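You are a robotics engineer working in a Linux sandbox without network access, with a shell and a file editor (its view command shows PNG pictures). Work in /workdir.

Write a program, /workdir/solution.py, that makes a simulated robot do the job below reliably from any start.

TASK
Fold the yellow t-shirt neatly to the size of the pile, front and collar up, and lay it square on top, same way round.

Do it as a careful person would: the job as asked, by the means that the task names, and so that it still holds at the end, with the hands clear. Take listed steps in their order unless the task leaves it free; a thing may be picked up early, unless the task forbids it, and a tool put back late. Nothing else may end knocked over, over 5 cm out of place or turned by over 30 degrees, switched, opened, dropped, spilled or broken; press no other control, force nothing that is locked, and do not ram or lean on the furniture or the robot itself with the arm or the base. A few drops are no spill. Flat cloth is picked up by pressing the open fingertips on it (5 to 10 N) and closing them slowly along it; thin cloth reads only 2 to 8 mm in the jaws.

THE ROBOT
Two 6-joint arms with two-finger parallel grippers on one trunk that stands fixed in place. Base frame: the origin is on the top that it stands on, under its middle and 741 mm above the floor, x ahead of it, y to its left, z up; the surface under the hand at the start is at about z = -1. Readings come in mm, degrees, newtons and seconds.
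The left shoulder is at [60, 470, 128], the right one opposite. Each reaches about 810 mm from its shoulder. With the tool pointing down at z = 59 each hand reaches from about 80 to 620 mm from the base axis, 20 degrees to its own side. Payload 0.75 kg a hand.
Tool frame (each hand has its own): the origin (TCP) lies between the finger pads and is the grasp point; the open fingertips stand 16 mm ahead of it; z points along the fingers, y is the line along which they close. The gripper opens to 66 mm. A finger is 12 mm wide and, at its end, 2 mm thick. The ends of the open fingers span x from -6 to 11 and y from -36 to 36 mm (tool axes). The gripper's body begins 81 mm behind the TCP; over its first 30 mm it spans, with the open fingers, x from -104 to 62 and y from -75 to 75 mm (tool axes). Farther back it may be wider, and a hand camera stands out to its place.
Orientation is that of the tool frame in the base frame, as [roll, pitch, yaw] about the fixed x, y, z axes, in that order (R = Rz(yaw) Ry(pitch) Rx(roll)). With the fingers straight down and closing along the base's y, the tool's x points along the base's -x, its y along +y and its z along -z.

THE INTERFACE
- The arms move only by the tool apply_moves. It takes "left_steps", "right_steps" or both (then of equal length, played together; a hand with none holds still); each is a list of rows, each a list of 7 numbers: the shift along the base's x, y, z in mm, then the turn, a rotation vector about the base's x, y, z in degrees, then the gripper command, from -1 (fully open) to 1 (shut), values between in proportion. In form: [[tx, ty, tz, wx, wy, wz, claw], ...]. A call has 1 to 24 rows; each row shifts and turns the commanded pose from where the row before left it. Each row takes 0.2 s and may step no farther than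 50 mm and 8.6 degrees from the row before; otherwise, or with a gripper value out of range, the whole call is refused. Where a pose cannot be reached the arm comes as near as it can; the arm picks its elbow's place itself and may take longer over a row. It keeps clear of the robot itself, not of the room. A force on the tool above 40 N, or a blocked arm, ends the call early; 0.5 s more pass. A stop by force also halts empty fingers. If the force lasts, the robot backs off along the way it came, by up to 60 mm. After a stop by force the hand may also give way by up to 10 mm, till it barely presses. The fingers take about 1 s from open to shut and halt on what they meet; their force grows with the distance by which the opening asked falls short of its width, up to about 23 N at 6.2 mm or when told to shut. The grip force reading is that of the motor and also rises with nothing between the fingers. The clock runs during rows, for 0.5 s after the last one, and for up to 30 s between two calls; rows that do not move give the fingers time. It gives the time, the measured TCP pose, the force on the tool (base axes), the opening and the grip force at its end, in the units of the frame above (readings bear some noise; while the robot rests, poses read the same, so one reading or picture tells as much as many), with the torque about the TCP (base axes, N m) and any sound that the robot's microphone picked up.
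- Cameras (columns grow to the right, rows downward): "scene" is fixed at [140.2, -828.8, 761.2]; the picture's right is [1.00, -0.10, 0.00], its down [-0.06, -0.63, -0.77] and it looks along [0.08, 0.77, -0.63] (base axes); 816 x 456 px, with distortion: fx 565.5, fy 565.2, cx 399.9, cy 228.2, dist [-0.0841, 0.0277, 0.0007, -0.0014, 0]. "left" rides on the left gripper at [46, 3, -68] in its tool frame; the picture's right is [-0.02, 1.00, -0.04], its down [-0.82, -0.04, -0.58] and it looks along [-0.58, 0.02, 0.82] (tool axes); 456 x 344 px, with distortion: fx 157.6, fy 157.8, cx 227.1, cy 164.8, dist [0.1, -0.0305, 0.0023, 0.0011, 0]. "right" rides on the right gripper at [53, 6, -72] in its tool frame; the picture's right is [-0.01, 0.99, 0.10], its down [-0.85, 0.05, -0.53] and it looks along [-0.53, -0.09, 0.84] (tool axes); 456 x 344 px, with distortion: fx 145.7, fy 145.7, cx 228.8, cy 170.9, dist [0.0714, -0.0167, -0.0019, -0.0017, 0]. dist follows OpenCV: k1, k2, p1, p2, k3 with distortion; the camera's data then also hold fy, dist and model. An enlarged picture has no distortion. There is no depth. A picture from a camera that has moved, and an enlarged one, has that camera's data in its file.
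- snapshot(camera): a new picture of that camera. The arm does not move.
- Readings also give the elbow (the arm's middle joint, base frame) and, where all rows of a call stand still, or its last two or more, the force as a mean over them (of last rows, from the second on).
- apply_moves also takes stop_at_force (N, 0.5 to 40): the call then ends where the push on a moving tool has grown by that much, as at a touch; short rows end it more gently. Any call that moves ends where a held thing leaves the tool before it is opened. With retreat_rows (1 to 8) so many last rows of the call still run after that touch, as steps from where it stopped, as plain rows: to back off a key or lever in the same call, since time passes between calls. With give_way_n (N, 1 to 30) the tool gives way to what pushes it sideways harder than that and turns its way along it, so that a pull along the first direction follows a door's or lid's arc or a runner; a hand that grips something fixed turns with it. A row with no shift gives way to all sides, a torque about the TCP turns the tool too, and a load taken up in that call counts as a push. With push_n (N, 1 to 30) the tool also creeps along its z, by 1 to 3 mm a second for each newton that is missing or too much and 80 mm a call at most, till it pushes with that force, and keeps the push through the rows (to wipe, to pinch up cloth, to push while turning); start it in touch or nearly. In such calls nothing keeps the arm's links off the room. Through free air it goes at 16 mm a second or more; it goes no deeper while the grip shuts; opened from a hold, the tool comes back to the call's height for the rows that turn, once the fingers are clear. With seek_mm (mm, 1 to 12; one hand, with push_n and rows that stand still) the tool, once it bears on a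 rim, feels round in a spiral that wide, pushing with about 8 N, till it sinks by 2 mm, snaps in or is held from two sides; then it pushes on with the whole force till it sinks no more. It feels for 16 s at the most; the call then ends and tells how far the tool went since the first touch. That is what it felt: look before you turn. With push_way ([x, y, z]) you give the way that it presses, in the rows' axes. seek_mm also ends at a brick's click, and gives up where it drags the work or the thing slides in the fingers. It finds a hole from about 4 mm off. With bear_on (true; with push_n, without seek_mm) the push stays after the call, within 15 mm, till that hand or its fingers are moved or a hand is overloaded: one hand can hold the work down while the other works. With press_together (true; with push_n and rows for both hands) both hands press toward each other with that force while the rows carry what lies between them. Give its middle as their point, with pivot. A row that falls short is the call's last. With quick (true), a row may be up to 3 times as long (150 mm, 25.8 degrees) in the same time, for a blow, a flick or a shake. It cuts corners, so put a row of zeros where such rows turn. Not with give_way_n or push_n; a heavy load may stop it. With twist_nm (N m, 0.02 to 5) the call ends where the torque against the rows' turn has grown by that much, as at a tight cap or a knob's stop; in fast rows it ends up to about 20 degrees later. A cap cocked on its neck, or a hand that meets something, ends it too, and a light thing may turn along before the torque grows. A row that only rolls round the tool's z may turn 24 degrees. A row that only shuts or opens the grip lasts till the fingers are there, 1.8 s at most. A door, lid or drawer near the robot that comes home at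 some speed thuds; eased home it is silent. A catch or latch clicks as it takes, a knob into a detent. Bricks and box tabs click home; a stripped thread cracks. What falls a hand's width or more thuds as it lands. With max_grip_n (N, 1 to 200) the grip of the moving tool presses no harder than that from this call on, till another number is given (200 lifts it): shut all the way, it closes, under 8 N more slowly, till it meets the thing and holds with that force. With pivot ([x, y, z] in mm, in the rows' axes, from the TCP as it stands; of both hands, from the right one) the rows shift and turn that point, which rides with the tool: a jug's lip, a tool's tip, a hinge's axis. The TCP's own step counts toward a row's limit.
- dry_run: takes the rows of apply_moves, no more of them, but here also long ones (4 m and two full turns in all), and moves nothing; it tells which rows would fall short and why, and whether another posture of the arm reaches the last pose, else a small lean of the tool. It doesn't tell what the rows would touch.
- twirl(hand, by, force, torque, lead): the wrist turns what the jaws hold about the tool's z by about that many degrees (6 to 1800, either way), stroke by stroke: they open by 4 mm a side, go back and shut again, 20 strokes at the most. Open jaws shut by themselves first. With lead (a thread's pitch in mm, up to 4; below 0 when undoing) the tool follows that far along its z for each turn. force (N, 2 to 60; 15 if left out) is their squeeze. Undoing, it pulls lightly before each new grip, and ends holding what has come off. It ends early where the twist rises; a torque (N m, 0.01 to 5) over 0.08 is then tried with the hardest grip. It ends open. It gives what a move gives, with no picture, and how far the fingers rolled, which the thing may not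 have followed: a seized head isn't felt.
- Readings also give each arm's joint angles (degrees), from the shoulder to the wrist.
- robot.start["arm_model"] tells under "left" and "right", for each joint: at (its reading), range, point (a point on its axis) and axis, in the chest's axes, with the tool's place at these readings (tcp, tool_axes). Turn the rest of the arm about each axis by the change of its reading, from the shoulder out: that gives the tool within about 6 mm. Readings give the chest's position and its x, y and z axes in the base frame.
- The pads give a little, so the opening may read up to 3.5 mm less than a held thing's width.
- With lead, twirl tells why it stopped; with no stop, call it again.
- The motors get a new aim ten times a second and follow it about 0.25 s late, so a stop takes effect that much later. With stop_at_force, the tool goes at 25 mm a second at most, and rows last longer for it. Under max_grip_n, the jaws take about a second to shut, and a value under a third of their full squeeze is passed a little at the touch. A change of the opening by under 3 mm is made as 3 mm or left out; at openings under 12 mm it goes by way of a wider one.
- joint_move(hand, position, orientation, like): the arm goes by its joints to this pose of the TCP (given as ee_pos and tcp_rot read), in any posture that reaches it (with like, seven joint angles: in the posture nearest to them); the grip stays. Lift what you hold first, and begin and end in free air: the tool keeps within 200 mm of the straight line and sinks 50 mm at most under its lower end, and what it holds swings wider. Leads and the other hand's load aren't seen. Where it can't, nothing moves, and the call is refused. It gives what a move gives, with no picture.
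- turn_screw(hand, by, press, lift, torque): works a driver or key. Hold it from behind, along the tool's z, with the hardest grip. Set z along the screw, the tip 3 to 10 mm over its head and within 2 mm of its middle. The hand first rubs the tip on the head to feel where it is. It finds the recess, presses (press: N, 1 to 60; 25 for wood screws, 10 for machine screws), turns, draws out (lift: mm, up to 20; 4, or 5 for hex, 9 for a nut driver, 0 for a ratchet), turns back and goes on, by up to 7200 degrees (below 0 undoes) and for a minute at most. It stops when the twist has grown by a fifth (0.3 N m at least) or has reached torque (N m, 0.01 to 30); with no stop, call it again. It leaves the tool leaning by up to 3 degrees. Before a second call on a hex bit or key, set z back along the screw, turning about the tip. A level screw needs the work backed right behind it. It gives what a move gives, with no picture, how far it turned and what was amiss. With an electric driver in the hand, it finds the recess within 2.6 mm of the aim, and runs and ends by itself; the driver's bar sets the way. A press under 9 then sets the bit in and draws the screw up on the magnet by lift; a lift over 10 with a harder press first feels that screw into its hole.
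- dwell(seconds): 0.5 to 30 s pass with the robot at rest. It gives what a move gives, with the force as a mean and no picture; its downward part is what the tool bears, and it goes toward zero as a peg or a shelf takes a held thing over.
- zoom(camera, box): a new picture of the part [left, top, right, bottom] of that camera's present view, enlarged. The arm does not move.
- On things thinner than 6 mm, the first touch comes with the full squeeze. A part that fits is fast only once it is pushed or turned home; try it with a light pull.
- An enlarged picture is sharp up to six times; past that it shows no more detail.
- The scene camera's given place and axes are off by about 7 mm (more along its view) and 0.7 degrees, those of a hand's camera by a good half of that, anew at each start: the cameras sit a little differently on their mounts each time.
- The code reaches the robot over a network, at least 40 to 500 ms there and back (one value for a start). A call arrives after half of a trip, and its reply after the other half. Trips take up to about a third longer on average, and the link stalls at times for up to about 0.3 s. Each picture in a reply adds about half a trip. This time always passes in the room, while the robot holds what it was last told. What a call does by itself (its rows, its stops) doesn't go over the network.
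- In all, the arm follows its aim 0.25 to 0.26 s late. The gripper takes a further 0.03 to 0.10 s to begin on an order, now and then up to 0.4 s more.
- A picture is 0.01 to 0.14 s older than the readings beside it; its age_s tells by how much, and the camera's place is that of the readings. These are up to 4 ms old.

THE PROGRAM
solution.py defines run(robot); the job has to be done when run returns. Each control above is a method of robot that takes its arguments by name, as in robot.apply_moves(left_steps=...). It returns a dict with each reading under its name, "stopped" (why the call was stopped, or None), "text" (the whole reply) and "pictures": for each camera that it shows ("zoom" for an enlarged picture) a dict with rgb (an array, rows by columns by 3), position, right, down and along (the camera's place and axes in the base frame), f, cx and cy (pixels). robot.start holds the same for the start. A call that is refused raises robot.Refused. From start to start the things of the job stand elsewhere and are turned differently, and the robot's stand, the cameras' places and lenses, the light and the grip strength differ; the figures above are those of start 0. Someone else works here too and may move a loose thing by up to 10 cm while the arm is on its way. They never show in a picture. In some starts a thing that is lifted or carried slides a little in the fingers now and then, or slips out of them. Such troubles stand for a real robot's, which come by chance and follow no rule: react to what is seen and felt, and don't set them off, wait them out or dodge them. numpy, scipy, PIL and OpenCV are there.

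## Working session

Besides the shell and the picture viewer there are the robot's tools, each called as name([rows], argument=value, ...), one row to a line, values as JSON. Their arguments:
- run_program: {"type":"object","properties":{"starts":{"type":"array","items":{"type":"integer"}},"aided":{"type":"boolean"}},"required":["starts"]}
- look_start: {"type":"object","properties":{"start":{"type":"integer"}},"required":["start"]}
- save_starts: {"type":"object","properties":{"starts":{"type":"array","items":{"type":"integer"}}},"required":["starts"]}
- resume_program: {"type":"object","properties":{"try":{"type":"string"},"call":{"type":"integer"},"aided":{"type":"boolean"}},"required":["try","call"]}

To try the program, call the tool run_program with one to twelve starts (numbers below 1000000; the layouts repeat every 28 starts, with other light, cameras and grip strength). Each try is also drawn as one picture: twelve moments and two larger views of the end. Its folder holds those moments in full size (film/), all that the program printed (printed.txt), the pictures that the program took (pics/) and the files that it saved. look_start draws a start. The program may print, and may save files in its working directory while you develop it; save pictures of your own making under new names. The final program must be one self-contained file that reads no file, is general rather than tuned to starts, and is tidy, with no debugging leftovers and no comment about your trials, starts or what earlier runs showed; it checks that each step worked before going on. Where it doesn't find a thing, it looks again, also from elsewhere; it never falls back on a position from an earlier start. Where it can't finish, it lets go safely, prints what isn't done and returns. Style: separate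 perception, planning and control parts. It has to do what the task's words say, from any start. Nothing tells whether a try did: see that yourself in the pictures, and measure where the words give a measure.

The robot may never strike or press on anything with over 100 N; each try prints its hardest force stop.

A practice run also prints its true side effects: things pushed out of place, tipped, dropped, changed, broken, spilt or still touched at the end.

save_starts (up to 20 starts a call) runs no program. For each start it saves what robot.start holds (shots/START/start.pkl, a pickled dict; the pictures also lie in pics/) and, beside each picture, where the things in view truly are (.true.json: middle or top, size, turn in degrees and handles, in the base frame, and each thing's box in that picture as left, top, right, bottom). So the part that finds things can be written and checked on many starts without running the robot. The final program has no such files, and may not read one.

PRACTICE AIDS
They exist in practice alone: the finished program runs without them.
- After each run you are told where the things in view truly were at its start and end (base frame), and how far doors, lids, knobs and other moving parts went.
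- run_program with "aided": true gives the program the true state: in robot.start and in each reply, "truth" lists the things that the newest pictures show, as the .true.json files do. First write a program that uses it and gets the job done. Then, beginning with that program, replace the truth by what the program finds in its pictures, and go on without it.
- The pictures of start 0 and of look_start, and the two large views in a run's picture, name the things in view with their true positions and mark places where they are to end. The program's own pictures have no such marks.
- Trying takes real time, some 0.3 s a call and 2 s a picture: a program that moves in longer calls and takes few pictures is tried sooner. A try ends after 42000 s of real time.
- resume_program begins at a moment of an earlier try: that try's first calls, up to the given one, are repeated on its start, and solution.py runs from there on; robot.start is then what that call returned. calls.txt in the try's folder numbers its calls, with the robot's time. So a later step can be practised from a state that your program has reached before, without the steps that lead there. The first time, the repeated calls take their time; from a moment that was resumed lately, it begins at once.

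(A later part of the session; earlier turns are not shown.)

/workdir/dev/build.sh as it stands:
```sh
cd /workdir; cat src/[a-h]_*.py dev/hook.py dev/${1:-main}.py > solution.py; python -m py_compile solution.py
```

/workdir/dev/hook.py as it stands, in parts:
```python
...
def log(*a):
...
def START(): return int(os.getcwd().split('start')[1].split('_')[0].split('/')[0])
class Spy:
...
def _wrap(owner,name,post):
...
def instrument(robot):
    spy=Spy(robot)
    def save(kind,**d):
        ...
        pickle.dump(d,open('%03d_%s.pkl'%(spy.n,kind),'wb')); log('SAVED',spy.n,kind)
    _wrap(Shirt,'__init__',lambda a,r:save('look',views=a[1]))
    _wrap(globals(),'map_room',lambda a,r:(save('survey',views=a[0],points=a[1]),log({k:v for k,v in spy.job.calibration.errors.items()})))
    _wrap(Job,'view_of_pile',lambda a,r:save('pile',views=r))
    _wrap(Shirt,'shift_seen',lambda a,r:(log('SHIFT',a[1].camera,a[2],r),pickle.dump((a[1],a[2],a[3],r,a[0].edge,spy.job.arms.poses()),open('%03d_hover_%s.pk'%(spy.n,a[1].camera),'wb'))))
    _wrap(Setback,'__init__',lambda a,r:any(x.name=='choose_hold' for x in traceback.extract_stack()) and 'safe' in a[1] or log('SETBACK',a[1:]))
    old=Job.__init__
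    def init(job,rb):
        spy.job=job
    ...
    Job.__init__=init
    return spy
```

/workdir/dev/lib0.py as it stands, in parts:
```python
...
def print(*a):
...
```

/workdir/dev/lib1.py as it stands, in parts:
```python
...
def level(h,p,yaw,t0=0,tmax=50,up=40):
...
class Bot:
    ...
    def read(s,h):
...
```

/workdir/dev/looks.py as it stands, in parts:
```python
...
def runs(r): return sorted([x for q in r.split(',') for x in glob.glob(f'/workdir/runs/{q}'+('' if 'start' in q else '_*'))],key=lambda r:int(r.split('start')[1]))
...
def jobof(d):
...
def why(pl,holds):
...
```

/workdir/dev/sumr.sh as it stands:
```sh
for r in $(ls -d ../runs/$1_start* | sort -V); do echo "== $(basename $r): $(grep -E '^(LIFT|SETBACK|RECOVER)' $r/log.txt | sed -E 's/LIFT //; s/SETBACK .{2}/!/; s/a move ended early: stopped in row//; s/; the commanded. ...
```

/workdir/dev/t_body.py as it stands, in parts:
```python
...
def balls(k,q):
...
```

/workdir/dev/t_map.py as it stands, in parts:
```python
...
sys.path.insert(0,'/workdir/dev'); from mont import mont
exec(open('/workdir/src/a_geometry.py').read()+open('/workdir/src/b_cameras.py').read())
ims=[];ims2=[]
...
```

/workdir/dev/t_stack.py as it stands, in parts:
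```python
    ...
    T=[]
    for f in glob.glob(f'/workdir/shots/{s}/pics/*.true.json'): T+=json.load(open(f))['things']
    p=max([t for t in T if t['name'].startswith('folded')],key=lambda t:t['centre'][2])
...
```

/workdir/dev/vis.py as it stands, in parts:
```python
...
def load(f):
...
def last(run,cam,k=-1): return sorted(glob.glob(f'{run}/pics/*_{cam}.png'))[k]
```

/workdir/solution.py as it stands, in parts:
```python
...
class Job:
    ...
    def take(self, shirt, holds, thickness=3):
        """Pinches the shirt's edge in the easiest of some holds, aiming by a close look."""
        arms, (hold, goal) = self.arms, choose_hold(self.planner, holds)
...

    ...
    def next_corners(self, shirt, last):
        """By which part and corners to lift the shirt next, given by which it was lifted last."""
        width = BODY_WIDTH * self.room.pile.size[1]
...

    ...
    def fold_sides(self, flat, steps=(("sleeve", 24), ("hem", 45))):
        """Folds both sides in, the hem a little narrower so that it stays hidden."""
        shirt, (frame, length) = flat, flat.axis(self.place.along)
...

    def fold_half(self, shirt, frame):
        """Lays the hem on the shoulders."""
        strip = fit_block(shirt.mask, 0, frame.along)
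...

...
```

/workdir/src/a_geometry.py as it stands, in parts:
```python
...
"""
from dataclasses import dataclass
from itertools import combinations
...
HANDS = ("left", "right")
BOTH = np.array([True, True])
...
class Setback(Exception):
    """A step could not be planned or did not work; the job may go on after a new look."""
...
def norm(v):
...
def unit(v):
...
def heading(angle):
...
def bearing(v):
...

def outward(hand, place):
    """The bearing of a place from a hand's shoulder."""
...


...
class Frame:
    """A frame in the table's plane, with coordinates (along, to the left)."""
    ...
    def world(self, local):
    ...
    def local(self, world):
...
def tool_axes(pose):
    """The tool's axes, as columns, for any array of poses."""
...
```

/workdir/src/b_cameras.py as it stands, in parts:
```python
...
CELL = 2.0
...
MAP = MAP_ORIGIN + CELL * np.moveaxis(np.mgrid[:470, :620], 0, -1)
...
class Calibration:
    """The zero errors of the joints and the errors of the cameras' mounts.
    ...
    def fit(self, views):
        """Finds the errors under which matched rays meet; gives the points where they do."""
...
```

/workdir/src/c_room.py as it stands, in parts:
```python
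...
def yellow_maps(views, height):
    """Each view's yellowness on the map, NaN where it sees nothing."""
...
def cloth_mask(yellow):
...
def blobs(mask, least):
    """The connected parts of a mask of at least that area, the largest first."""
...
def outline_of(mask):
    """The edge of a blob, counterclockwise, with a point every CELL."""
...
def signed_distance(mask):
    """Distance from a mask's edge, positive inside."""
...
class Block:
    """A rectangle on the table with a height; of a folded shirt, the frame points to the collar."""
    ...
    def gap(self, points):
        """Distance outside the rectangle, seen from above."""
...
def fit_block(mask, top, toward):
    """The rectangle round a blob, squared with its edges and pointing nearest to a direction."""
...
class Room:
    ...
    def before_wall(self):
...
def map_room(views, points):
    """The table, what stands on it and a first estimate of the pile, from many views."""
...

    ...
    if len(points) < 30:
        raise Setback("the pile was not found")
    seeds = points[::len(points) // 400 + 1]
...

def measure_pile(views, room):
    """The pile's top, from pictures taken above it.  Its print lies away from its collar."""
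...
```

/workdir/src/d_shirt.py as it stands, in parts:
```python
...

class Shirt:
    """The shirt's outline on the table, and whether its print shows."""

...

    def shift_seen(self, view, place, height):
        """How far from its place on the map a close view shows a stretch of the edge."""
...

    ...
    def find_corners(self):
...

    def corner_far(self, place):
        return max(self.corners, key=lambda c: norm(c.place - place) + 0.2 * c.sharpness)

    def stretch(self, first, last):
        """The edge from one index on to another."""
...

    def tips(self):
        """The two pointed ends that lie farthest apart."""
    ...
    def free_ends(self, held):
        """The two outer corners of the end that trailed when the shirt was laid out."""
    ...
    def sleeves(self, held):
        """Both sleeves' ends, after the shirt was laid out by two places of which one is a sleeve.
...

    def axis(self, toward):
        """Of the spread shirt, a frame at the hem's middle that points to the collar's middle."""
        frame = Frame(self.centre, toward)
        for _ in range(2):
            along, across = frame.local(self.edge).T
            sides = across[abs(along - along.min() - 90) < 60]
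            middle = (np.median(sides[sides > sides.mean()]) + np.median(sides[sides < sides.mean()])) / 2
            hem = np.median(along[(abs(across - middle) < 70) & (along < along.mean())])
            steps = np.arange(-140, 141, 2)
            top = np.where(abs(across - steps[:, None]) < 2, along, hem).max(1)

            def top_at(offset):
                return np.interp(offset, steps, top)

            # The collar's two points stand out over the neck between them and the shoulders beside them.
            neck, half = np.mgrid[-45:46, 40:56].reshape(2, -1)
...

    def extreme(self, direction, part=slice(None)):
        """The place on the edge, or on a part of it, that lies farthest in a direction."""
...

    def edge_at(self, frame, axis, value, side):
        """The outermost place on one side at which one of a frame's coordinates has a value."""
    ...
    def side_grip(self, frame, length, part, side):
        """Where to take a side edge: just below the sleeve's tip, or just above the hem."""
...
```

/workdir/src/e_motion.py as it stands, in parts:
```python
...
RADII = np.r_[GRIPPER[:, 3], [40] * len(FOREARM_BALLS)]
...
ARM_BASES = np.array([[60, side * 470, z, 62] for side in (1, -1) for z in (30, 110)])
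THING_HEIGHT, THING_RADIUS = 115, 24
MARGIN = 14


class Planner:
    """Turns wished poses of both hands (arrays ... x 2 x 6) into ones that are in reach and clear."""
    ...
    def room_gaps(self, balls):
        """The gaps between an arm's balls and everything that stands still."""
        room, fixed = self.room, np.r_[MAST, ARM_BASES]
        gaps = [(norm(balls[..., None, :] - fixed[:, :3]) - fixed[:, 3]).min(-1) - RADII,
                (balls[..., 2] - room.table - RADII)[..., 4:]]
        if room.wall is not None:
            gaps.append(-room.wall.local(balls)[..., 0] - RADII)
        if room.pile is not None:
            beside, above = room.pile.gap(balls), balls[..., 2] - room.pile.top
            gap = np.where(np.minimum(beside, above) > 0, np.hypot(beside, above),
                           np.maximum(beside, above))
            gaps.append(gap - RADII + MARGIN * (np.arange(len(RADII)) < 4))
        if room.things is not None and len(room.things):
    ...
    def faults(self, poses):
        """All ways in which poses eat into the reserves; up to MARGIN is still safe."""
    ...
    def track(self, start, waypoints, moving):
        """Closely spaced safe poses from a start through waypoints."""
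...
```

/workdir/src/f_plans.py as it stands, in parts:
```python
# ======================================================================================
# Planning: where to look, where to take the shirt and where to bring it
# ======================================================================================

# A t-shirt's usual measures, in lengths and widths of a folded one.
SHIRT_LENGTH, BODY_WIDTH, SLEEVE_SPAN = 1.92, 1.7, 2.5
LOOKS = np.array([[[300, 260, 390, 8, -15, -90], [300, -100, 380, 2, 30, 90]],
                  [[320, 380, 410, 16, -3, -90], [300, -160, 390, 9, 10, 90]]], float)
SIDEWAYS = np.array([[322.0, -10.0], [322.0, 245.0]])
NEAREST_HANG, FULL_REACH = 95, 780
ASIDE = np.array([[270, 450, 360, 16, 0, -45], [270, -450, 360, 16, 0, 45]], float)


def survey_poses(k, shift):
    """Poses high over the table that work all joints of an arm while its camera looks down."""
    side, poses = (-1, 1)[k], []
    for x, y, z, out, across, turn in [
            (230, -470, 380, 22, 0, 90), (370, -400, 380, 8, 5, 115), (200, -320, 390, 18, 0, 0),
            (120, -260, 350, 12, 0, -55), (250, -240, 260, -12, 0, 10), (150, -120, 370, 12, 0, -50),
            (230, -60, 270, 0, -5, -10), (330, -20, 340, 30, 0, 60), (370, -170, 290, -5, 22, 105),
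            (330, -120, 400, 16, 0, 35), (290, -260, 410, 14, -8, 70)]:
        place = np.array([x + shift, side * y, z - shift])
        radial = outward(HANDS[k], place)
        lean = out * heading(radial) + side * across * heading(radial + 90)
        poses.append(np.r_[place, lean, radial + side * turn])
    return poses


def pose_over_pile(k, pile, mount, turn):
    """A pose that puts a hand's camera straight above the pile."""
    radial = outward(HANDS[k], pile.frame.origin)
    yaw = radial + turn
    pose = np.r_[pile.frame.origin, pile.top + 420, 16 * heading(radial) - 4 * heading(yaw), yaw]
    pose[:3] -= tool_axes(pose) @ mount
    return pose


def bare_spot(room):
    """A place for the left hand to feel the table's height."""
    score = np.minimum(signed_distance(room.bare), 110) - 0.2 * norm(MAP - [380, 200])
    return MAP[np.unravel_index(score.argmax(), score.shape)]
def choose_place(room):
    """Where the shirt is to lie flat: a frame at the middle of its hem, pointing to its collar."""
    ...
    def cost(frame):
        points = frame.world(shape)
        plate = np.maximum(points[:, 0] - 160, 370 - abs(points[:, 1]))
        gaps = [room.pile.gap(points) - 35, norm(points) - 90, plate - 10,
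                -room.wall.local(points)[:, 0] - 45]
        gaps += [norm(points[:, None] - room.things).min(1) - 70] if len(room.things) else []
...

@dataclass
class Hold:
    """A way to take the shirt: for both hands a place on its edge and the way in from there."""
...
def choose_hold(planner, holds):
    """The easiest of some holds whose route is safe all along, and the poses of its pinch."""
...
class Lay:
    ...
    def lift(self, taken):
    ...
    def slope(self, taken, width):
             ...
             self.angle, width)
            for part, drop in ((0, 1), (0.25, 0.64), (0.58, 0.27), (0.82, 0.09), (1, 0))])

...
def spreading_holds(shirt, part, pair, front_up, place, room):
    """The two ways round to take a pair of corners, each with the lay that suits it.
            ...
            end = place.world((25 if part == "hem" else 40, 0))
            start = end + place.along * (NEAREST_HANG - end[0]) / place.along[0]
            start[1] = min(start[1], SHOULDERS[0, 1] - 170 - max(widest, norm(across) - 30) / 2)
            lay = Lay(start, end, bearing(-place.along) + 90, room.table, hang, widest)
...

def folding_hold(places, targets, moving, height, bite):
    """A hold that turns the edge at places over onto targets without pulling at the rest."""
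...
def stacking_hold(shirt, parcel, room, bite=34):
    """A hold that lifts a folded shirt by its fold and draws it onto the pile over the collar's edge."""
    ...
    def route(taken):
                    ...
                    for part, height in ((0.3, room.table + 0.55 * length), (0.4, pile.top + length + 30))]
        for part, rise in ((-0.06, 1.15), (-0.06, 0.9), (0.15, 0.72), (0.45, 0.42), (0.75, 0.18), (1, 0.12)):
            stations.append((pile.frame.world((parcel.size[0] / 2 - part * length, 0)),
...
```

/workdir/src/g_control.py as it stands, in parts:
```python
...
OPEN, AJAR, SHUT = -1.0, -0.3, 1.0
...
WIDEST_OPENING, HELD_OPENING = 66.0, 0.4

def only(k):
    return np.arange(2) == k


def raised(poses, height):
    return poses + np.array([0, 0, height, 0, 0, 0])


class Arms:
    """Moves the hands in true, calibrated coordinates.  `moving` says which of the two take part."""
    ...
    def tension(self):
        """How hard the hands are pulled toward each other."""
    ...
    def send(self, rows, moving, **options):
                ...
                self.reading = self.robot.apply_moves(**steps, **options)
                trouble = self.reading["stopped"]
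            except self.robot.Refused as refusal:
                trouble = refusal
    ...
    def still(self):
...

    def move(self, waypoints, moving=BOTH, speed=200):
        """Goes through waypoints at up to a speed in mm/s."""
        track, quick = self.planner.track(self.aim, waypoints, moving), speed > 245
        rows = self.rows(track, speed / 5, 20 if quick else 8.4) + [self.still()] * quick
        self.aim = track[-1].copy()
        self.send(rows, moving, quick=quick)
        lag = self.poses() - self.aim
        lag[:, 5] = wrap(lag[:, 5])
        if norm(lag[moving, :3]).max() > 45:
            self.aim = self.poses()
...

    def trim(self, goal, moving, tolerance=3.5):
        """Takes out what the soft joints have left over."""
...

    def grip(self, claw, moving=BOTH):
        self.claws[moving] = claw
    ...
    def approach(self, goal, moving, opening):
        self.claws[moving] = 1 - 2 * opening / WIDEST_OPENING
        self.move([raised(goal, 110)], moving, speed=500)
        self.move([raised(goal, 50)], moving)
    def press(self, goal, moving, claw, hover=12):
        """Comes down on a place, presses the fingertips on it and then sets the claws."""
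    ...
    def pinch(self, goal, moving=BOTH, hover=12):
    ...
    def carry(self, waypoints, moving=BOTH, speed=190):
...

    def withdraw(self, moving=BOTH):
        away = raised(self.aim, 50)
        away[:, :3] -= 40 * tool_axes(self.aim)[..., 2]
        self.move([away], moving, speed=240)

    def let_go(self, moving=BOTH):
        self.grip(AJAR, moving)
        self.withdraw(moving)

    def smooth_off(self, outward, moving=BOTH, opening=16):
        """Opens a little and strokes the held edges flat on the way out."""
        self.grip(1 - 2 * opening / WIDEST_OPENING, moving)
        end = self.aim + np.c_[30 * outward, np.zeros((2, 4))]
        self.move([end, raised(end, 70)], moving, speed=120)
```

```bash
cd /workdir; cp -r src src_019; python - <<'EOF'
import re
def sub(f,a,b):
    s=open(f).read(); assert s.count(a)==1,(f,a,s.count(a)); open(f,'w').write(s.replace(a,b))
def between(f,a,b,new):
    s=open(f).read(); i=s.index(a); j=s.index(b,i) if b else len(s); open(f,'w').write(s[:i]+new+s[j:])

# ---- shirt
f='src/d_shirt.py'
between(f,'class Shirt:','    def shift_seen','''def find_shirt(views, room):
    """The largest piece of cloth on the table beside the pile, if there is any."""
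    maps = yellow_maps(views, room.table + 3)
    for view, yellow in zip(views, maps):
        share = (room.pile.top - room.table) / (view.place[2] - room.table)
        for part in (share, share / 2):
            yellow[room.pile.gap(MAP + part * (view.place[:2] - MAP)) < 12] = np.nan
    inside = room.before_wall() & (room.pile.gap(MAP) > 16) & (MAP[..., 0] > -70)
    inside &= (norm(MAP) > 45) & (abs(MAP[..., 1]) < 540)
    yellow = np.where(inside, np.fmin.reduce(maps), -1)
    found = blobs(cloth_mask(yellow), 1.2e4)
    return Shirt(found[0], yellow) if found else None


class Shirt:
    """The shirt's outline on the table, and whether its print shows."""

    def __init__(self, mask, yellow):
        self.mask, self.edge, self.depth = mask, outline_of(mask), signed_distance(mask)
        self.centre, self.area = MAP[mask].mean(0), mask.sum() * CELL ** 2
        plain = np.nanmedian(yellow[mask])
        self.printed = (yellow[self.depth > 12] < 0.45 * plain).sum() * CELL ** 2 > 500
        self.corners = self.find_corners()

''')
between(f,'    def corner_far','    def stretch','')
between(f,'    def axis(self','    def extreme','''    def axis(self, toward):
        """Of the spread shirt, a frame at the hem's middle that points to the collar, and the length."""
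        frame = Frame(self.centre, toward)
        for _ in range(2):
            hem = np.median([frame.local(self.edge_at(frame, 1, v, -1))[0] for v in range(-80, 81, 20)])
            middles = [(self.edge_at(frame, 0, u, 1) + self.edge_at(frame, 0, u, -1)) / 2
                       for u in hem + np.arange(40, 211, 10)]
            slope, middle = np.polyfit(*frame.local(middles).T, 1)
            frame = Frame(frame.world((hem, middle + slope * hem)), unit([1, slope] @ frame.axes))
        return frame, np.mean([frame.local(self.edge_at(frame, 1, v, 1))[0] for v in (-40, 0, 40)])

    def width_at(self, frame, along):
        return norm(self.edge_at(frame, 0, along, 1) - self.edge_at(frame, 0, along, -1))

''')

# ---- motion
f='src/e_motion.py'
between(f,'MAST = ','THING_HEIGHT','''# The robot's own body: the leaning mast, and upright drums given as x, y, radius and top.
MAST_FOOT, MAST_WAY, MAST_RADIUS = np.array([24.0, 0.0, 0.0]), unit(np.array([-0.344, 0.0, 1.0])), 25
DRUMS = np.array([[-7, 0, 58, 59], [73, 470, 104, 81], [73, -470, 104, 81],
                  [65, 470, 55, 160], [65, -470, 55, 160]], float)
BODY_RESERVE = np.r_[0, 0, [10] * (len(RADII) - 2)]
''')
sub(f,'''class Planner:''','''def solid_gap(beside, above):
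    """The distance from an upright solid, given the distances from its side and from its top."""
    return np.where(np.minimum(beside, above) > 0, np.hypot(beside, above), np.maximum(beside, above))


class Planner:''')
between(f,'        room, fixed = self.room','        if room.wall','''        room = self.room
        mast = norm(np.cross(balls - MAST_FOOT, MAST_WAY)) - MAST_RADIUS
        drums = solid_gap(norm(balls[..., None, :2] - DRUMS[:, :2]) - DRUMS[:, 2],
                          balls[..., 2:] - DRUMS[:, 3])
        gaps = [np.minimum(mast, drums.min(-1)) - RADII - BODY_RESERVE,
                (balls[..., 2] - room.table - RADII)[..., 4:]]
''')
between(f,'            beside, above = room.pile.gap','            gaps.append(gap - RADII + MARGIN','''            gap = solid_gap(room.pile.gap(balls), balls[..., 2] - room.pile.top)
''')
s=open(f).read().rstrip('\n')+'''

    def free_track(self, start, goal, moving):
        """A track for empty hands, by way of the open room ahead if the straight one isn't safe."""
        out, back = (np.maximum(pose, OPEN_ROOM) for pose in (start, goal))
        for detour in ([], [out], [back]):
            with suppress(Setback):
                return self.track(start, detour + [goal], moving)
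        return self.track(start, [out, back, goal], moving)


'''
open(f,'w').write(s)
sub(f,'MARGIN = 14\n','MARGIN = 14\nOPEN_ROOM = np.array([260, -np.inf, 220, -np.inf, -np.inf, -np.inf])\n')
sub('src/a_geometry.py','from dataclasses','from contextlib import suppress\nfrom dataclasses')
sub('src/a_geometry.py','''def outward(hand''','''def only(k):
    return np.arange(2) == k


def raised(poses, height):
    return poses + np.array([0, 0, height, 0, 0, 0])


def outward(hand''')

# ---- room
f='src/c_room.py'
between(f,'def measure_pile',None,'''def pile_top(views, room, height):
    """What lies uppermost on the pile, from pictures taken above it: its mask and its print's middle."""
    maps = yellow_maps(views, height)
    yellow = np.nansum(maps, 0) / np.maximum(np.isfinite(maps).sum(0), 1)
    near = room.before_wall() & (room.pile.gap(MAP) < 130)
    found = blobs(ndimage.binary_opening(cloth_mask(np.where(near, yellow, -1)), iterations=3), 1e4)
    if not found:
        raise Setback("the pile was not found")
    mask = max(found, key=lambda blob: (room.pile.gap(MAP[blob]) < 0).sum())
    mask = ndimage.binary_fill_holes(signed_distance(signed_distance(mask) > -30) > 29)
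    marked = (yellow < 0.5 * np.median(yellow[mask])) & (signed_distance(mask) > 10)
    if marked.sum() < 50:
        raise Setback("no print shows on the pile")
    return mask, MAP[marked].mean(0)


def measure_pile(views, room):
    """The pile as a block.  A shirt's print lies away from its collar."""
    mask, print_place = pile_top(views, room, room.pile.top - 6)
    return fit_block(mask, room.pile.top, MAP[mask].mean(0) - print_place)


''')

# ---- control
f='src/g_control.py'
between(f,'def only(k)','class Arms','')
sub(f,'''                trouble = self.reading["stopped"]
''','''                blocked = "would meet" in self.reading["text"]
                trouble = "the robot is in its own way" if blocked else self.reading["stopped"]
''')
between(f,'    def move(self','        self.aim = track[-1]','''    def follow(self, track, moving, speed):
        quick = speed > 245
        rows = self.rows(track, speed / 5, 20 if quick else 8.4) + [self.still()] * quick
''')
sub(f,'''    def trim(self''','''    def move(self, waypoints, moving=BOTH, speed=200):
        """Goes through waypoints at up to a speed in mm/s."""
        self.follow(self.planner.track(self.aim, waypoints, moving), moving, speed)

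    def travel(self, goal, moving=BOTH):
        """Takes empty hands to a goal quickly."""
        self.follow(self.planner.free_track(self.aim, goal, moving), moving, 500)

    def trim(self''')
sub(f,'self.move([raised(goal, 110)], moving, speed=500)','self.travel(raised(goal, 110), moving)')
between(f,'    def withdraw',None,'''    def withdraw(self, moving=BOTH):
        """Lifts the hands off the work: back along the fingers, or else away from the robot."""
        away = raised(self.aim, 50)
        away[:, :3] -= 40 * tool_axes(self.aim)[..., 2]
        try:
            self.move([away], moving, speed=240)
        except Setback:
            self.move([self.aim + [60, 0, 90, 0, 0, 0]], moving, speed=240)

    def let_go(self, moving=BOTH):
        self.grip(AJAR, moving)
        self.withdraw(moving)

    def smooth_off(self, strokes, moving=BOTH, opening=16):
        """Opens a little and strokes the held edges flat on the way out."""
        self.grip(claw_for(opening), moving)
        end = self.aim + np.c_[strokes, np.zeros((2, 4))]
        try:
            self.move([end, raised(end, 70)], moving, speed=120)
        except Setback:
            self.withdraw(moving)


''')
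sub(f,'self.claws[moving] = 1 - 2 * opening / WIDEST_OPENING','self.claws[moving] = claw_for(opening)')
sub(f,'class Arms:','''def claw_for(opening):
    return 1 - 2 * opening / WIDEST_OPENING


class Arms:''')

# ---- plans
f='src/f_plans.py'
between(f,'LOOKS = ','def survey_poses','''ASIDE = np.array([[270, 450, 360, 16, 0, -45], [270, -450, 360, 16, 0, 45]], float)
LOOKS = np.array([[[300, 260, 390, 8, -15, -90], [300, -100, 380, 2, 30, 90]],
                  [[320, 380, 410, 16, -3, -90], [300, -160, 390, 9, 10, 90]]], float)
SIDEWAYS = np.array([[322.0, -10.0], [322.0, 245.0]])
NEAREST_HANG, FULL_REACH = 95, 780
NEAREST_HEM_HANG, DRAG = 35, 25
SLOPE = ((0, 1), (0.25, 0.64), (0.58, 0.27), (0.82, 0.09), (1, 0))
END_RISE = 0.18


''')
sub(f,'''        plate = np.maximum(points[:, 0] - 160, 370 - abs(points[:, 1]))
        gaps = [room.pile.gap(points) - 35, norm(points) - 90, plate - 10,
                -room.wall.local(points)[:, 0] - 45]''','''        gaps = [room.pile.gap(points) - 35, -room.wall.local(points)[:, 0] - 45,
                (norm(points[:, None] - DRUMS[:, :2]) - DRUMS[:, 2]).min(1) - [[40] * 10 + [25] * 2][0]]''')
sub(f,'- [[40] * 10 + [25] * 2][0]]','- 38]')
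sub(f,'for part, drop in ((0, 1), (0.25, 0.64), (0.58, 0.27), (0.82, 0.09), (1, 0))])','for part, drop in SLOPE])')
sub(f,'''            start = end + place.along * (NEAREST_HANG - end[0]) / place.along[0]
''','''            nearest = max(NEAREST_HEM_HANG, end[0] - hang - DRAG) if part == "hem" else NEAREST_HANG
            start = end + place.along * (nearest - end[0]) / place.along[0]
''')
sub(f,'(0.45, 0.42), (0.75, 0.18), (1, 0.12))','(0.45, 0.44), (0.75, 0.06 + END_RISE), (1, END_RISE))')
sub(f,'''def folding_hold(''','''def drawing_route(start, place, room):
    """Poses that lift the shirt clear by one hand, whichever it is, and draw it out on its place."""
    poses = [raised(start, max(room.table + 300 - start[:, 2].min(), 0))]
    for along, height in ((330, 450), (260, 300), (150, 120), (30, 25)):
        spot = place.world((along, 0))
        poses.append(np.array([[*spot, room.table + height, 0, 0, outward(hand, spot)] for hand in HANDS]))
    return poses


def fetching_holds(shirt, place, room):
    """Holds by one hand at any corner, for a shirt that two hands cannot get at."""
    return [Hold(np.array([corner.place] * 2), np.array([corner.inward] * 2), 38,
                 lambda taken: drawing_route(taken, place, room), only(k), -0.3 * corner.sharpness)
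            for corner in shirt.corners for k in range(2)]


def folding_hold(''')
EOF
cat > src/h_job.py <<'EOF'
# ======================================================================================
# The job
# ======================================================================================

MOST_STEPS = 40
SIDE_FOLDS = (("hem", 46), ("sleeve", 27))
STROKE = 22


class Job:
    """Looks at the shirt, does the step that its state calls for, and looks again."""

    def __init__(self, robot):
        self.calibration = Calibration(robot.start)
        self.planner = Planner(Room())
        self.arms = Arms(robot, self.calibration, self.planner)
        self.place = None               # where the shirt is to lie flat
        self.last = None                # the last step, unless the shirt was disturbed since
        self.held = self.trail = None   # where the hands last let go of it, and which way it trailed
        self.misses = 0                 # steps in a row that ended before they moved the shirt

    @property
    def room(self):
        return self.planner.room

    # ---- looking

    def survey(self, shift):
        """Calibrates arms and cameras, and finds the table, the wall and the pile."""
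        arms = self.arms
        arms.claws[:] = OPEN
        arms.travel(ASIDE)
        views = [arms.view("scene")]
        for k, hand in enumerate(HANDS):
            for pose in survey_poses(k, shift):
                arms.travel(np.array([pose, pose]), only(k))
                views.append(arms.view(hand))
            arms.travel(ASIDE, only(k))
        points = self.calibration.fit(views)
        arms.aim = arms.poses()
        self.planner.room = map_room(views[1:], points)
        self.room.pile = self.look_at_pile()
        self.feel_table()
        self.place = choose_place(self.room)

    def views_of(self, pile):
        k = int(pile.frame.origin[1] < 0)
        poses, views = ASIDE.copy(), []
        self.arms.claws[:] = OPEN
        for turn in (-90, 90):
            poses[k] = pose_over_pile(k, pile, self.calibration.mounts[HANDS[k]][0], turn)
            self.arms.travel(poses)
            views.append(self.arms.view(HANDS[k]))
        return views

    def look_at_pile(self):
        """Measures the pile from straight above, following it if it isn't where it was."""
        pile = self.room.pile
        for _ in range(3):
            before, pile = pile, measure_pile(self.views_of(pile), replace(self.room, pile=pile))
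            if norm(pile.frame.origin - before.frame.origin) < 20:
                break
        return pile

    def find_pile_again(self):
        pile = self.look_at_pile()
        if abs(pile.size - self.room.pile.size).max() < 15:
            self.room.pile = pile

    def feel_table(self):
        spot = bare_spot(self.room)
        goal = np.array([[*spot, -5, 0, 0, outward("left", spot)], self.arms.aim[1]])
        self.arms.approach(goal, only(0), 13)
        self.arms.press(goal, only(0), claw_for(13), hover=25)
        self.room.table = self.arms.poses()[0, 2]
        self.arms.withdraw(only(0))

    def look(self):
        """The shirt on the table, or None if it isn't seen there from the sides either."""
        self.arms.claws[:] = OPEN
        views = []
        for stations in (LOOKS, [ASIDE]):
            for poses in stations:
                self.arms.travel(poses)
                views += [self.arms.view(hand) for hand in HANDS]
            if shirt := find_shirt(views, self.room):
                return shirt
        return None

    # ---- spreading

    def take(self, shirt, holds, thickness=3):
        """Pinches the shirt's edge in the easiest of some holds, aiming by a close look."""
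        arms, (hold, goal) = self.arms, choose_hold(self.planner, holds)
        if not hold.moving.all():
            arms.travel(ASIDE, ~hold.moving)
        arms.approach(goal, hold.moving, hold.opening)
        for k in np.flatnonzero(hold.moving):
            shift = shirt.shift_seen(arms.view(HANDS[k]), goal[k, :2], self.room.table + 0.6 * thickness)
            goal[k, :2] += shift if thickness < 8 else hold.inward[k] * (shift @ hold.inward[k])
        arms.pinch(goal, hold.moving, hover=9 + thickness)
        self.last, self.misses = None, 0
        return hold, goal

    def next_corners(self, shirt):
        """By which part and corners to lift the shirt next, given by which it was lifted last."""
        width = BODY_WIDTH * self.room.pile.size[1]
        if self.last not in ("tips", "ends", "sleeves", "hem"):
            return "tips", shirt.tips()
        if self.last in ("hem", "ends") and shirt.hem(width, -self.trail, 0.58):
            return "sleeves", shirt.free_ends(self.held)
        if pair := shirt.hem(width, self.trail, 0.45 if self.last == "sleeves" else 0.7):
            return "hem", pair
        if pair := shirt.sleeves(self.held):
            return "sleeves", pair
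        return "ends", shirt.free_ends(self.held)

    def spread(self, shirt):
        """Lifts the shirt by two corners, draws the hands apart till it is taut and lays it out."""
        front_up = shirt.printed or self.last == "sleeves"
        part, pair = self.next_corners(shirt)
        hold, taken = self.take(shirt, spreading_holds(shirt, part, pair, front_up, self.place, self.room))
        arms, lay, pulls = self.arms, hold.route, []
        arms.carry(lay.lift(taken), speed=240)
        width = norm((arms.aim[0] - arms.aim[1])[:2])
        while width < lay.widest - 5:
            width = min(width + 20, lay.widest)
            arms.carry(lay.slope(taken, width)[:1], speed=110)
            pulls.append(arms.tension())
            if pulls[-1] > max(min(pulls) + 4, 6.5):
                width -= 10
                break
        arms.level()
        arms.carry(lay.slope(taken, width)[1:])
        self.held, self.trail = arms.poses()[:, :2], unit(lay.start - lay.end)
        arms.smooth_off(30 * unit(np.outer([0.4, -0.4], heading(lay.angle)) - self.trail))
        self.last = part

    # ---- folding

    def fold_over(self, shirt, holds, thickness=3):
        hold, taken = self.take(shirt, holds, thickness)
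        self.arms.carry(hold.route(taken), hold.moving, speed=150)
        self.arms.trim(hold.route(taken)[-1], hold.moving)
        self.arms.smooth_off(30 * hold.inward, hold.moving)

    def fold_sides(self, flat):
        """Folds both sides in, the hem a little narrower so that it stays hidden."""
        frame, length = flat.axis(self.place.along)
        for part, less in SIDE_FOLDS:
            shirt = flat if part == "hem" else self.look() or flat
            for side in (1, -1):
                along, across = frame.local(flat.side_grip(frame, length, part, side))
                targets = frame.world([(along, side * (self.room.pile.size[1] - less) - across)] * 2)
                places = np.array([shirt.side_grip(frame, length, part, side)] * 2)
                self.fold_over(shirt, [folding_hold(places, targets, only(k), self.room.table + 13, 24)
                                       for k in range(2)])
        self.last = "sides"

    def fold_half(self, shirt):
        """Lays the hem on the shoulders."""
        strip = fit_block(shirt.mask, 0, self.place.along)
        end = strip.size[0] / 2
        hem = min(end - 20, 3 * end - 2 * self.room.pile.size[0] - 10)
        places = np.array([shirt.edge_at(strip.frame, 1, side, -1) for side in (-54, 54)])
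        targets = strip.frame.world([(hem, -54), (hem, 54)])
        self.fold_over(shirt, [folding_hold(places, targets, BOTH, self.room.table + 20, 32)], thickness=8)
        self.last = "half"

    def stack(self, shirt):
        """Turns the folded shirt over onto the pile."""
        self.find_pile_again()
        parcel = fit_block(shirt.mask, 0, self.place.along)
        hold, taken = self.take(shirt, [stacking_hold(shirt, parcel, self.room)], thickness=18)
        arms, route = self.arms, hold.route(taken)
        arms.carry(route[:3])
        arms.level()
        arms.carry(route[3:], speed=120)
        arms.trim(route[-1], BOTH)
        arms.smooth_off(np.outer([-STROKE] * 2, self.room.pile.frame.along), opening=26)
        self.last = "stack"

    # ---- recovering

    def set_down(self):
        """Frees the hands; what one of them still holds is first drawn out on the table."""
        arms, holding = self.arms, self.arms.holding()
        holding = only(0) if holding.all() else holding
        arms.let_go(~holding)
        arms.travel(ASIDE, ~holding)
        if holding.any():
            arms.move(drawing_route(arms.aim, self.place, self.room), holding)
            arms.let_go(holding)

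    def fetch(self, shirt):
        self.take(shirt, fetching_holds(shirt, self.place, self.room))
        self.set_down()

    def take_off_pile(self):
        pile = self.room.pile
        moving = only(int(pile.frame.origin[1] < 0))
        spot = pile.frame.world(40 * heading(180 + 135 * self.misses))
        goal = np.array([[*spot, pile.top + 10, 0, 0, outward(hand, spot)] for hand in HANDS])
        self.arms.travel(ASIDE)
        self.arms.approach(goal, moving, 55)
        self.arms.pinch(goal, moving, hover=30)
        self.last, self.misses = None, 0
        self.set_down()

    # ---- the whole

    def step(self):
        """Does what comes next, if the last step has worked; tells whether the job is done."""
        shirt, pile, toward = self.look(), self.room.pile, self.place.along
        if shirt is None:
            self.take_off_pile()
        elif self.misses >= 2:
            self.fetch(shirt)
        elif self.last == "hem" and lies_flat(shirt, pile, toward):
            self.fold_sides(shirt)
        elif self.last == "sides" and is_strip(shirt, pile, toward):
            self.fold_half(shirt)
        elif self.last == "half" and is_parcel(shirt, pile, toward):
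            self.stack(shirt)
            return lies_square(self.views_of(self.room.pile), self.room)
        else:
            self.spread(shirt)
        return False

    def work(self):
        for shift in (0, 20, -20):
            if self.place is None:
                with suppress(Setback):
                    self.survey(shift)
        if self.place is None:
            raise Setback("the pile was not found")
        for _ in range(MOST_STEPS):
            try:
                if self.step():
                    return
            except Setback as setback:
                print(f"Trying again, since {setback}.")
                self.misses += 1
                with suppress(Setback):
                    self.set_down()
                    self.find_pile_again()
        raise Setback("it would not come to lie as it should")


def run(robot):
    job = Job(robot)
    try:
        job.work()
        print("The t-shirt is folded and lies on the pile.")
    except Setback as setback:
        print(f"Not done: the t-shirt does not lie neatly folded on the pile, since {setback}.")
    with suppress(Setback):
        job.set_down()
EOF
python - <<'EOF'
def sub(f,a,b):
    s=open(f).read(); assert s.count(a)==1,(f,a,s.count(a)); open(f,'w').write(s.replace(a,b))
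sub('/workdir/src/a_geometry.py','import dataclass','import dataclass, replace')
sub('/workdir/src/g_control.py','''    def grip(self''','''    def level(self):
        """Brings both hands to one height, so that what hangs from them hangs straight."""
        sag = self.aim[:, 2].mean() - self.poses()[:, 2]
        if np.ptp(sag) > 5:
            self.carry([self.aim + np.outer(sag, [0, 0, 1, 0, 0, 0])])

    def grip(self''')
sub('/workdir/src/f_plans.py','''# A t-shirt's usual measures, in lengths and widths of a folded one.
SHIRT_LENGTH, BODY_WIDTH, SLEEVE_SPAN = 1.92, 1.7, 2.5
''','')
sub('/workdir/src/d_shirt.py','''@dataclass
class Corner:''','''# A t-shirt's usual measures, in lengths and widths of a folded one.
SHIRT_LENGTH, BODY_WIDTH, SLEEVE_SPAN = 1.92, 1.7, 2.5


@dataclass
class Corner:''')
s=open('/workdir/src/d_shirt.py').read().rstrip('\n')+'''


# ======================================================================================
# Perception: whether a step has worked
# ======================================================================================

def lies_flat(shirt, pile, toward):
    """Spread out at full length, back up, the collar toward a direction."""
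    length, width = pile.size * [SHIRT_LENGTH, BODY_WIDTH]
    if shirt.printed or not shirt.hem(width, -toward, 0.7):
        return False
    frame, seen = shirt.axis(toward)
    return seen > 0.965 * length and min(shirt.width_at(frame, u) for u in (50, 200)) > 0.9 * width


def is_strip(shirt, pile, toward):
    """Both sides folded in: as wide as the pile, and filling its rectangle."""
    strip = fit_block(shirt.mask, 0, toward)
    hem = shirt.width_at(strip.frame, 40 - strip.size[0] / 2)
    return (strip.size[0] > 0.95 * SHIRT_LENGTH * pile.size[0] and hem > 0.65 * pile.size[1]
            and -22 < strip.size[1] - pile.size[1] < 16 and shirt.area > 0.8 * strip.size.prod())


def is_parcel(shirt, pile, toward):
    """Folded to the pile's size, and filling its rectangle."""
    size = fit_block(shirt.mask, 0, toward).size
    return (abs(size - pile.size - [2, -5]) < 18).all() and shirt.area > 0.84 * size.prod()


def lies_square(views, room):
    """Nothing hangs far over the pile's edges, and the print shows where it belongs."""
    pile = room.pile
    mask, print_place = pile_top(views, room, pile.top + 10)
    overhang = (abs(pile.frame.local(MAP[mask])) - pile.size / 2).max()
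    along, across = pile.frame.local(print_place)
    return overhang < 24 and along < 0 and abs(across) < 25


'''
open('/workdir/src/d_shirt.py','w').write(s)
EOF
cd dev; cat > t_x.py <<'EOF'
from looks import *
for r in runs('019'):
    L=open(r+'/log.txt').read().split('\n'); last=None; out=[r[-7:]]
    for l in L:
        if l.startswith('SAVED') and 'look' in l: last=r+'/%03d_look.pkl'%int(l.split()[1])
        if l.startswith(('STRIP','PARCEL')):
            d=pickle.load(open(last,'rb')); j=jobof(d); s=find_shirt(d['views'],j.room); b=fit_block(s.mask,0,j.place.along)
            out+=[l[:5],b.size.round(),round(s.area/b.size.prod(),2),int(s.width_at(b.frame,40-b.size[0]/2)),(is_strip if l[0]=='S' else is_parcel)(s,j.room.pile,j.place.along)]
    ps=sorted(glob.glob(r+'/*pile.pkl')); d=pickle.load(open(ps[-1],'rb')); j=jobof(d)
    if len(ps)>2 and d['views']:
        p=j.room.pile; m,pr=pile_top(d['views'],j.room,p.top+10); l=p.frame.local(MAP[m]); out+=['pile',p.size.round(),'over',np.r_[l.max(0)-p.size/2,-l.min(0)-p.size/2].round(),'print',p.frame.local(pr).round()]
    print(*out)
EOF
python t_x.py
```

```text
_start0 STRIP [444. 170.] 0.91 151 True
_start2
_start3 STRIP [443. 179.] 0.85 132 True PARCE [214. 182.] 0.89 171 True pile [221. 185.] over [ 4. 10. 17. -2.] print [-63.  19.]
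_start4 STRIP [439. 187.] 0.87 143 True PARCE [223. 187.] 0.91 178 True pile [225. 190.] over [13. 26. 15.  0.] print [-69.  17.]
_start7 STRIP [440. 178.] 0.88 135 True PARCE [219. 178.] 0.9 164 True pile [219. 186.] over [12. -1.  5. 11.] print [-57.  13.]
start11
start13 STRIP [439. 189.] 0.85 139 True PARCE [227. 191.] 0.89 172 True pile [215. 184.] over [16. 12. 17.  9.] print [-71.  15.]
start14 STRIP [446. 207.] 0.81 145 False PARCE [219. 217.] 0.9 210 False
start16 STRIP [430. 170.] 0.88 142 True PARCE [206. 178.] 0.89 164 True pile [219. 184.] over [-2. 18. 11. -1.] print [-73.  22.]
start17 STRIP [437. 174.] 0.87 140 True PARCE [215. 179.] 0.89 175 True
start21 STRIP [445. 166.] 0.9 134 True PARCE [213. 166.] 0.92 158 True pile [216. 184.] over [13.  0. 16. 25.] print [-34.   1.]
start24 STRIP [445. 192.] 0.81 116 False PARCE [181. 193.] 0.85 186 False pile [221. 187.] over [-4. 30.  1. 15.] print [-70.  14.]
```

```bash
cd /workdir; cat > dev/ed.py <<'EOF'
def sub(f,a,b):
    f='/workdir/'+f; s=open(f).read(); assert s.count(a)==1,(f,a,s.count(a)); open(f,'w').write(s.replace(a,b))
def between(f,a,b,new):
    f='/workdir/'+f; s=open(f).read(); i=s.index(a); j=s.index(b,i) if b else len(s); open(f,'w').write(s[:i]+new+s[j:])
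EOF
cd dev; python - <<'EOF'
from ed import *
between('src/h_job.py','''        shirt, pile, toward = self.look()''','        if shirt is None','''        pile, toward = self.room.pile, self.place.along
        if self.last == "stack" and self.misses < 2 and lies_square(self.views_of(pile), self.room):
            return True
        shirt = self.look()
''')
sub('src/h_job.py','''            return lies_square(self.views_of(self.room.pile), self.room)
''','')
sub('src/d_shirt.py','abs(across) < 25','abs(across) < 32')
sub('src/g_control.py','''        away = raised(self.aim, 50)
''','''        moving = moving & (self.aim[:, 2] < 200)
        if not moving.any():
            return
        away = raised(self.aim, 50)
''')
f='dev/hook.py'
sub(f,"_wrap(Shirt,'__init__',lambda a,r:save('look',views=a[1]))","""_wrap(globals(),'find_shirt',lambda a,r:save('look',views=a[0]))
    _wrap(Job,'next_corners',lambda a,r:log('LIFT',r and r[0]))
    for n in ('lies_flat','is_strip','is_parcel','lies_square'): _wrap(globals(),n,lambda a,r,n=n:log('CHECK',n,r))
    for n in ('fetch','take_off_pile','fold_sides','fold_half','stack'): _wrap(Job,n,lambda a,r,n=n:log('DID',n))
    _wrap(Job,'survey',lambda a,r:log('ROOM',a[0].room.pile,a[0].room.table,a[0].room.wall,a[0].place))""")
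sub(f,"'view_of_pile'","'views_of'")
sub(f,"any(x.name=='choose_hold' for","any(x.name in('choose_hold','free_track') for")
open('sumr.sh','w').write('''for r in $(ls -d ../runs/$1_start* | sort -V); do echo "== $(basename $r): $(grep -E '^(LIFT|SETBACK|DID|CHECK.*(False|square))' $r/log.txt | sed -E 's/(LIFT|DID|CHECK) //; s/fold_//; s/SETBACK .{2}/!/; s/a move ended early: (stopped in row)?//; s/; the commanded.*//; s/ False/-NO/; s/lies_square True/OK/' | tr '\\n' ' ')"; done\n''')
open('main.py','w').write('''_run=run
def run(robot):
    global SLOPE,END_RISE,STROKE
    st=START(); spy=instrument(robot)
    if st in (2,13,14,6,23,8): SLOPE=((0,1),(0.1,0.94),(0.45,0.5),(0.85,0.07),(1,0))
    if st in (13,17,0,6,18,8): END_RISE,STROKE=0.23,12
    def peek(tag):
        if any(x.name=='stack' for x in traceback.extract_stack()) and spy.job.arms.aim[:,2].min()>55:
            spy.job.arms.view('scene'); t=[t for t in spy.truth if t['name']=='yellow t-shirt']; F=spy.job.room.pile.frame
            if t: log('PEEK',tag,'neck',F.local(np.array(t[0]['neck'])),t[0]['neck'][2],'hem',F.local(np.array(t[0]['own_corners'][:2])).ravel(),'hands',F.local(spy.job.arms.poses()).ravel(),spy.job.arms.poses()[:,2])
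    for n in ('level','trim','smooth_off'): _wrap(Arms,n,lambda a,r,n=n:peek(n))
    _run(spy)
''')
sub('dev/flat.py','Shirt(d','find_shirt(d')
EOF
cat > t_fold.py <<'EOF'
from looks import *
d=pickle.load(open('/workdir/runs/018_start1/196_look.pkl','rb')); j=jobof(d); s=find_shirt(d['views'],j.room)
for sh in ((0,0),(-20,70),(-50,60),(-50,20)):
    strip=fit_block(s.mask,0,heading(180)); places=np.array([s.edge_at(strip.frame,1,side,-1) for side in(-54,54)])+sh
    h=folding_hold(places,strip.frame.world([(195,-54),(195,54)])+sh,BOTH,16,32)
    try: g=choose_hold(j.planner,[h])[1]; print(g.ravel().round(),j.planner.track(g,h.route(g),BOTH)[-1].ravel().round())
    except Setback: why(j.planner,[h])
d=pickle.load(open('/workdir/runs/018_start1/213_look.pkl','rb')); j=jobof(d); sh=find_shirt(d['views'],j.room); parcel=Block(Frame(np.array([245.,72]),heading(180)),np.array([225.,184]),20)
for s in range(28):
    T=[]
    for f in glob.glob(f'/workdir/shots/{s}/pics/*.true.json'): T+=json.load(open(f))['things']
    p=max([t for t in T if t['name'].startswith('folded')],key=lambda t:t['centre'][2])
    room=Room(wall=j.room.wall,things=np.zeros((0,2)),table=p['centre'][2]-50,pile=Block(Frame(np.array(p['centre'][:2]),heading(p['yaw']+90)),np.array([221.,187]),p['centre'][2]+5)); pl=Planner(room)
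    h=stacking_hold(sh,parcel,room)
    try: g=choose_hold(pl,[h])[1]
    except Setback: print(s,'FAIL'); why(pl,[h]); continue
    q=pl.track(g,h.route(g),BOTH); e=raised(q[-1],70); e[:,:2]-=22*room.pile.frame.along; msg=''
    try: e=pl.track(q[-1],[raised(e,-70),e],BOTH)[-1]
    except Setback: msg='nowipe'; e=q[-1]
    try: pl.free_track(e,np.array([ASIDE[0],pose_over_pile(1,room.pile,j.calibration.mounts['right'][0],-90)]),BOTH)
    except Setback: msg+=' noleave'
    print(s,pl.faults(q).max().round(),g[:,3:].ravel().round(),(q[-1]-h.route(g)[-1])[:,3:].ravel().round(),msg)
EOF
python t_fold.py; cat > t_plan.py <<'EOF'
from looks import *
for r in runs(sys.argv[1]):
    last=None; out=[]
    for l in open(r+'/log.txt'):
        if l.startswith('SAVED') and 'look' in l: f=r+'/%03d_look.pkl'%int(l.split()[1])
        if l.startswith('RECOVER'): last=None
        if l.startswith('LIFT'):
            d=pickle.load(open(f,'rb')); j=jobof(d); j.last=last; old=j.place; j.place=choose_place(j.room); s=find_shirt(d['views'],j.room); fu=s.printed or last=='sleeves'; last,pair=j.next_corners(s)
            H=list(spreading_holds(s,last,pair,fu,j.place,j.room))
            try: h,g=choose_hold(j.planner,H); out+=[last,h.route.start.round(),round(h.cost)]
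            except Setback: out+=[last,'FAIL']; why(j.planner,H)
    print(r[-7:],old.origin,j.place.origin,bearing(-j.place.along).round(),*out)
EOF
python t_plan.py 019
```

```text
[544. 133.  -4.   0.  -2.  90. 536.  24.  -4.   6.  34.  82.] [165. 135.  16.   7. -16.  77. 164.  27.  16.  21.  22.  81.]
[524. 203.  -4.  -0.   0.  90. 516.  94.  -4.  10.  45.  79.] [145. 205.  16.   7. -18.  77. 144.  97.  16.  21.  21.  77.]
[494. 193.  -4.  -0.   0.  90. 486.  84.  -4.   6.  36.  82.] [115. 195.  16.   4. -24.  79. 114.  87.  16.  16.  17.  83.]
[494. 153.  -4.  -8.  11. -63. 486.  44.  -4.   2.  34.  91.] [115. 155.  16.  -3. -26. -56. 114.  47.  16.   5.   7.  95.]
0 0.0 [ -0. -29.  90.   0.   6.  90.] [  0.   0. -15.   0.   0.   0.] 
1 0.0 [ -0. -41. -90.   0.   4.  90.] [ 0. -0.  0.  0.  0.  0.] 
2 0.0 [ -0. -24. -90.   0.   4. -90.] [ 0. -0.  0. -0.  0.  0.] 
3 0.0 [  0. -25. -90.   0.   3. -90.] [-0. -5.  0.  0.  0.  0.] 
4 0.0 [ -0. -44. -90.  -0.  -0.  90.] [ 0. -0.  0. -0.  0.  0.] 
5 0.0 [ -0. -26. -90.   0.   1. -90.] [ 0.  0.  0.  0.  0. 11.] 
6 0.0 [ -0. -41. -90.   0.   4.  90.] [ 0. -0.  0.  0.  0.  0.] 
7 0.0 [ -0. -29.  90.   0.   7.  90.] [-0. -0.  0.  0.  0.  0.] 
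8 0.0 [ -0. -41. -90.   0.   4.  90.] [ 1. -7.  0.  0.  0.  0.] 
9 0.0 [  0. -45. -90.  -0.  -1.  90.] [-4.  3. -2. -0.  5.  0.] 
10 0.0 [ -0. -41. -90.   0.   4.  90.] [ 0. -0.  0.  0.  0.  0.] 
11 0.0 [ -0. -41. -90.   0.   4.  90.] [ 0. -0.  0. -0.  0.  0.] 
12 0.0 [ -0. -41. -90.   0.   4.  90.] [-1. -8.  0.  0.  0.  0.] 
13 0.0 [ -0. -45. -90.  -0.  -0.  90.] [ 0. -0.  0.  0.  0.  0.] 
14 0.0 [ -0.  -2. 102.  -1.  23.  95.] [  0.  -1. -22.   0.   0.   0.] 
15 0.0 [  0. -44. -90.   0.  -0.  90.] [ 0. -0.  0.  0.  0.  0.] 
16 0.0 [ -0. -41. -90.   0.   4.  90.] [  0. -13.   0.   0.   0.   0.] 
17 0.0 [ -0. -24. -90.   0.   4. -90.] [-3. -1.  0. -0.  1.  0.] 
18 0.0 [ -0. -41. -90.   0.   4.  90.] [ 0. -0.  0. -0.  0.  0.] 
19 0.0 [ -0. -29.  90.   0.   6.  90.] [-0. -0. -3.  0.  0.  0.] 
20 0.0 [ -0. -44. -91.   0.  -0.  90.] [ 0. -0. -0. -0.  0. -0.] 
21 0.0 [ -0. -39. -90.  -0.   6.  90.] [ 0. -1.  0.  0.  0.  0.] 
22 0.0 [ -0. -41. -90.   0.   4.  90.] [-0. -0.  0.  0.  0.  0.] 
23 0.0 [ -0. -41. -90.   0.   5.  91.] [-2. -2.  0. -1. -2.  0.] 
24 0.0 [ -0. -41. -90.  -1.   4.  94.] [ 0. -1.  0. -0.  0.  0.] 
25 0.0 [ -0. -39. -90.  -0.   7.  90.] [ 0. -0.  0. -0.  0.  0.] 
26 0.0 [ -0. -44. -90.  -0.  -0.  90.] [ 0. -0.  0.  0.  0.  0.] 
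27 0.0 [ -0. -25.  90.  -0.   9.  90.] [  0.   0. -13.   0.   0.   0.] 
_start0 [530. 120.] [530. 120.] 0.0 tips [ 95. 120.] 70 sleeves [322. -10.] 314 hem [ 45. 120.] 133
_start2 [510. 140.] [520. 140.] -5.0 tips [ 95. 177.] 31 sleeves [322. -10.] 307 hem [ 35. 154.] 143 sleeves [95. 91.] 41 hem [ 35. 154.] 55 sleeves [95. 91.] 46 hem [ 35. 154.] 39
_start3 [520. 140.] [520. 140.] -5.0 tips [ 95. 177.] 37 hem [ 35. 155.] 301 sleeves [322. -10.] 345 hem [ 35. 155.] 144
_start4 [550. 110.] [550. 110.] -5.0 tips [ 95. 150.] 20 sleeves [322. -10.] 322 hem [ 51. 151.] 125
_start7 [550. 100.] [550. 100.] 0.0 tips [ 95. 100.] 55 hem [ 63. 100.] 313 sleeves [322. -10.] 345 hem [ 63. 100.] 131
start11 [550. 100.] [550. 100.] 0.0 tips [ 95. 100.] 13 hem [ 59. 100.] 314 sleeves [322. -10.] 350 hem [ 59. 100.] 144
start13 [520. 140.] [520. 140.] -5.0 tips [ 95. 177.] 68 sleeves [322. -10.] 313 hem [ 38. 156.] 129
start14 [530. 140.] [530. 140.] -5.0 tips [ 95. 178.] 80 hem [ 40. 155.] 303 sleeves [322. -10.] 347 hem [ 40. 155.] 142 tips [95. 90.] 140 ends [95. 91.] 80 hem [ 40. 155.] 4
start16 [550.  80.] [550.  80.] 0.0 tips [95. 80.] 30 hem [61. 80.] 308 sleeves [322. -10.] 344 hem [61. 80.] 132
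start17 [500. 140.] [510. 110.] -10.0 tips [ 95. 183.] 27 sleeves [322. -10.] 307 hem [ 35. 153.] 126
start21 [550. 110.] [550. 110.] 0.0 tips [ 95. 110.] 29 sleeves [322. -10.] 319 hem [ 65. 110.] 130
start24 [540. 120.] [540. 120.] -5.0 tips [ 95. 159.] 11 sleeves [322. -10.] 308 hem [ 49. 154.] 123
```

```bash
cd /workdir; sh dev/build.sh
```

```text
(no output)
```

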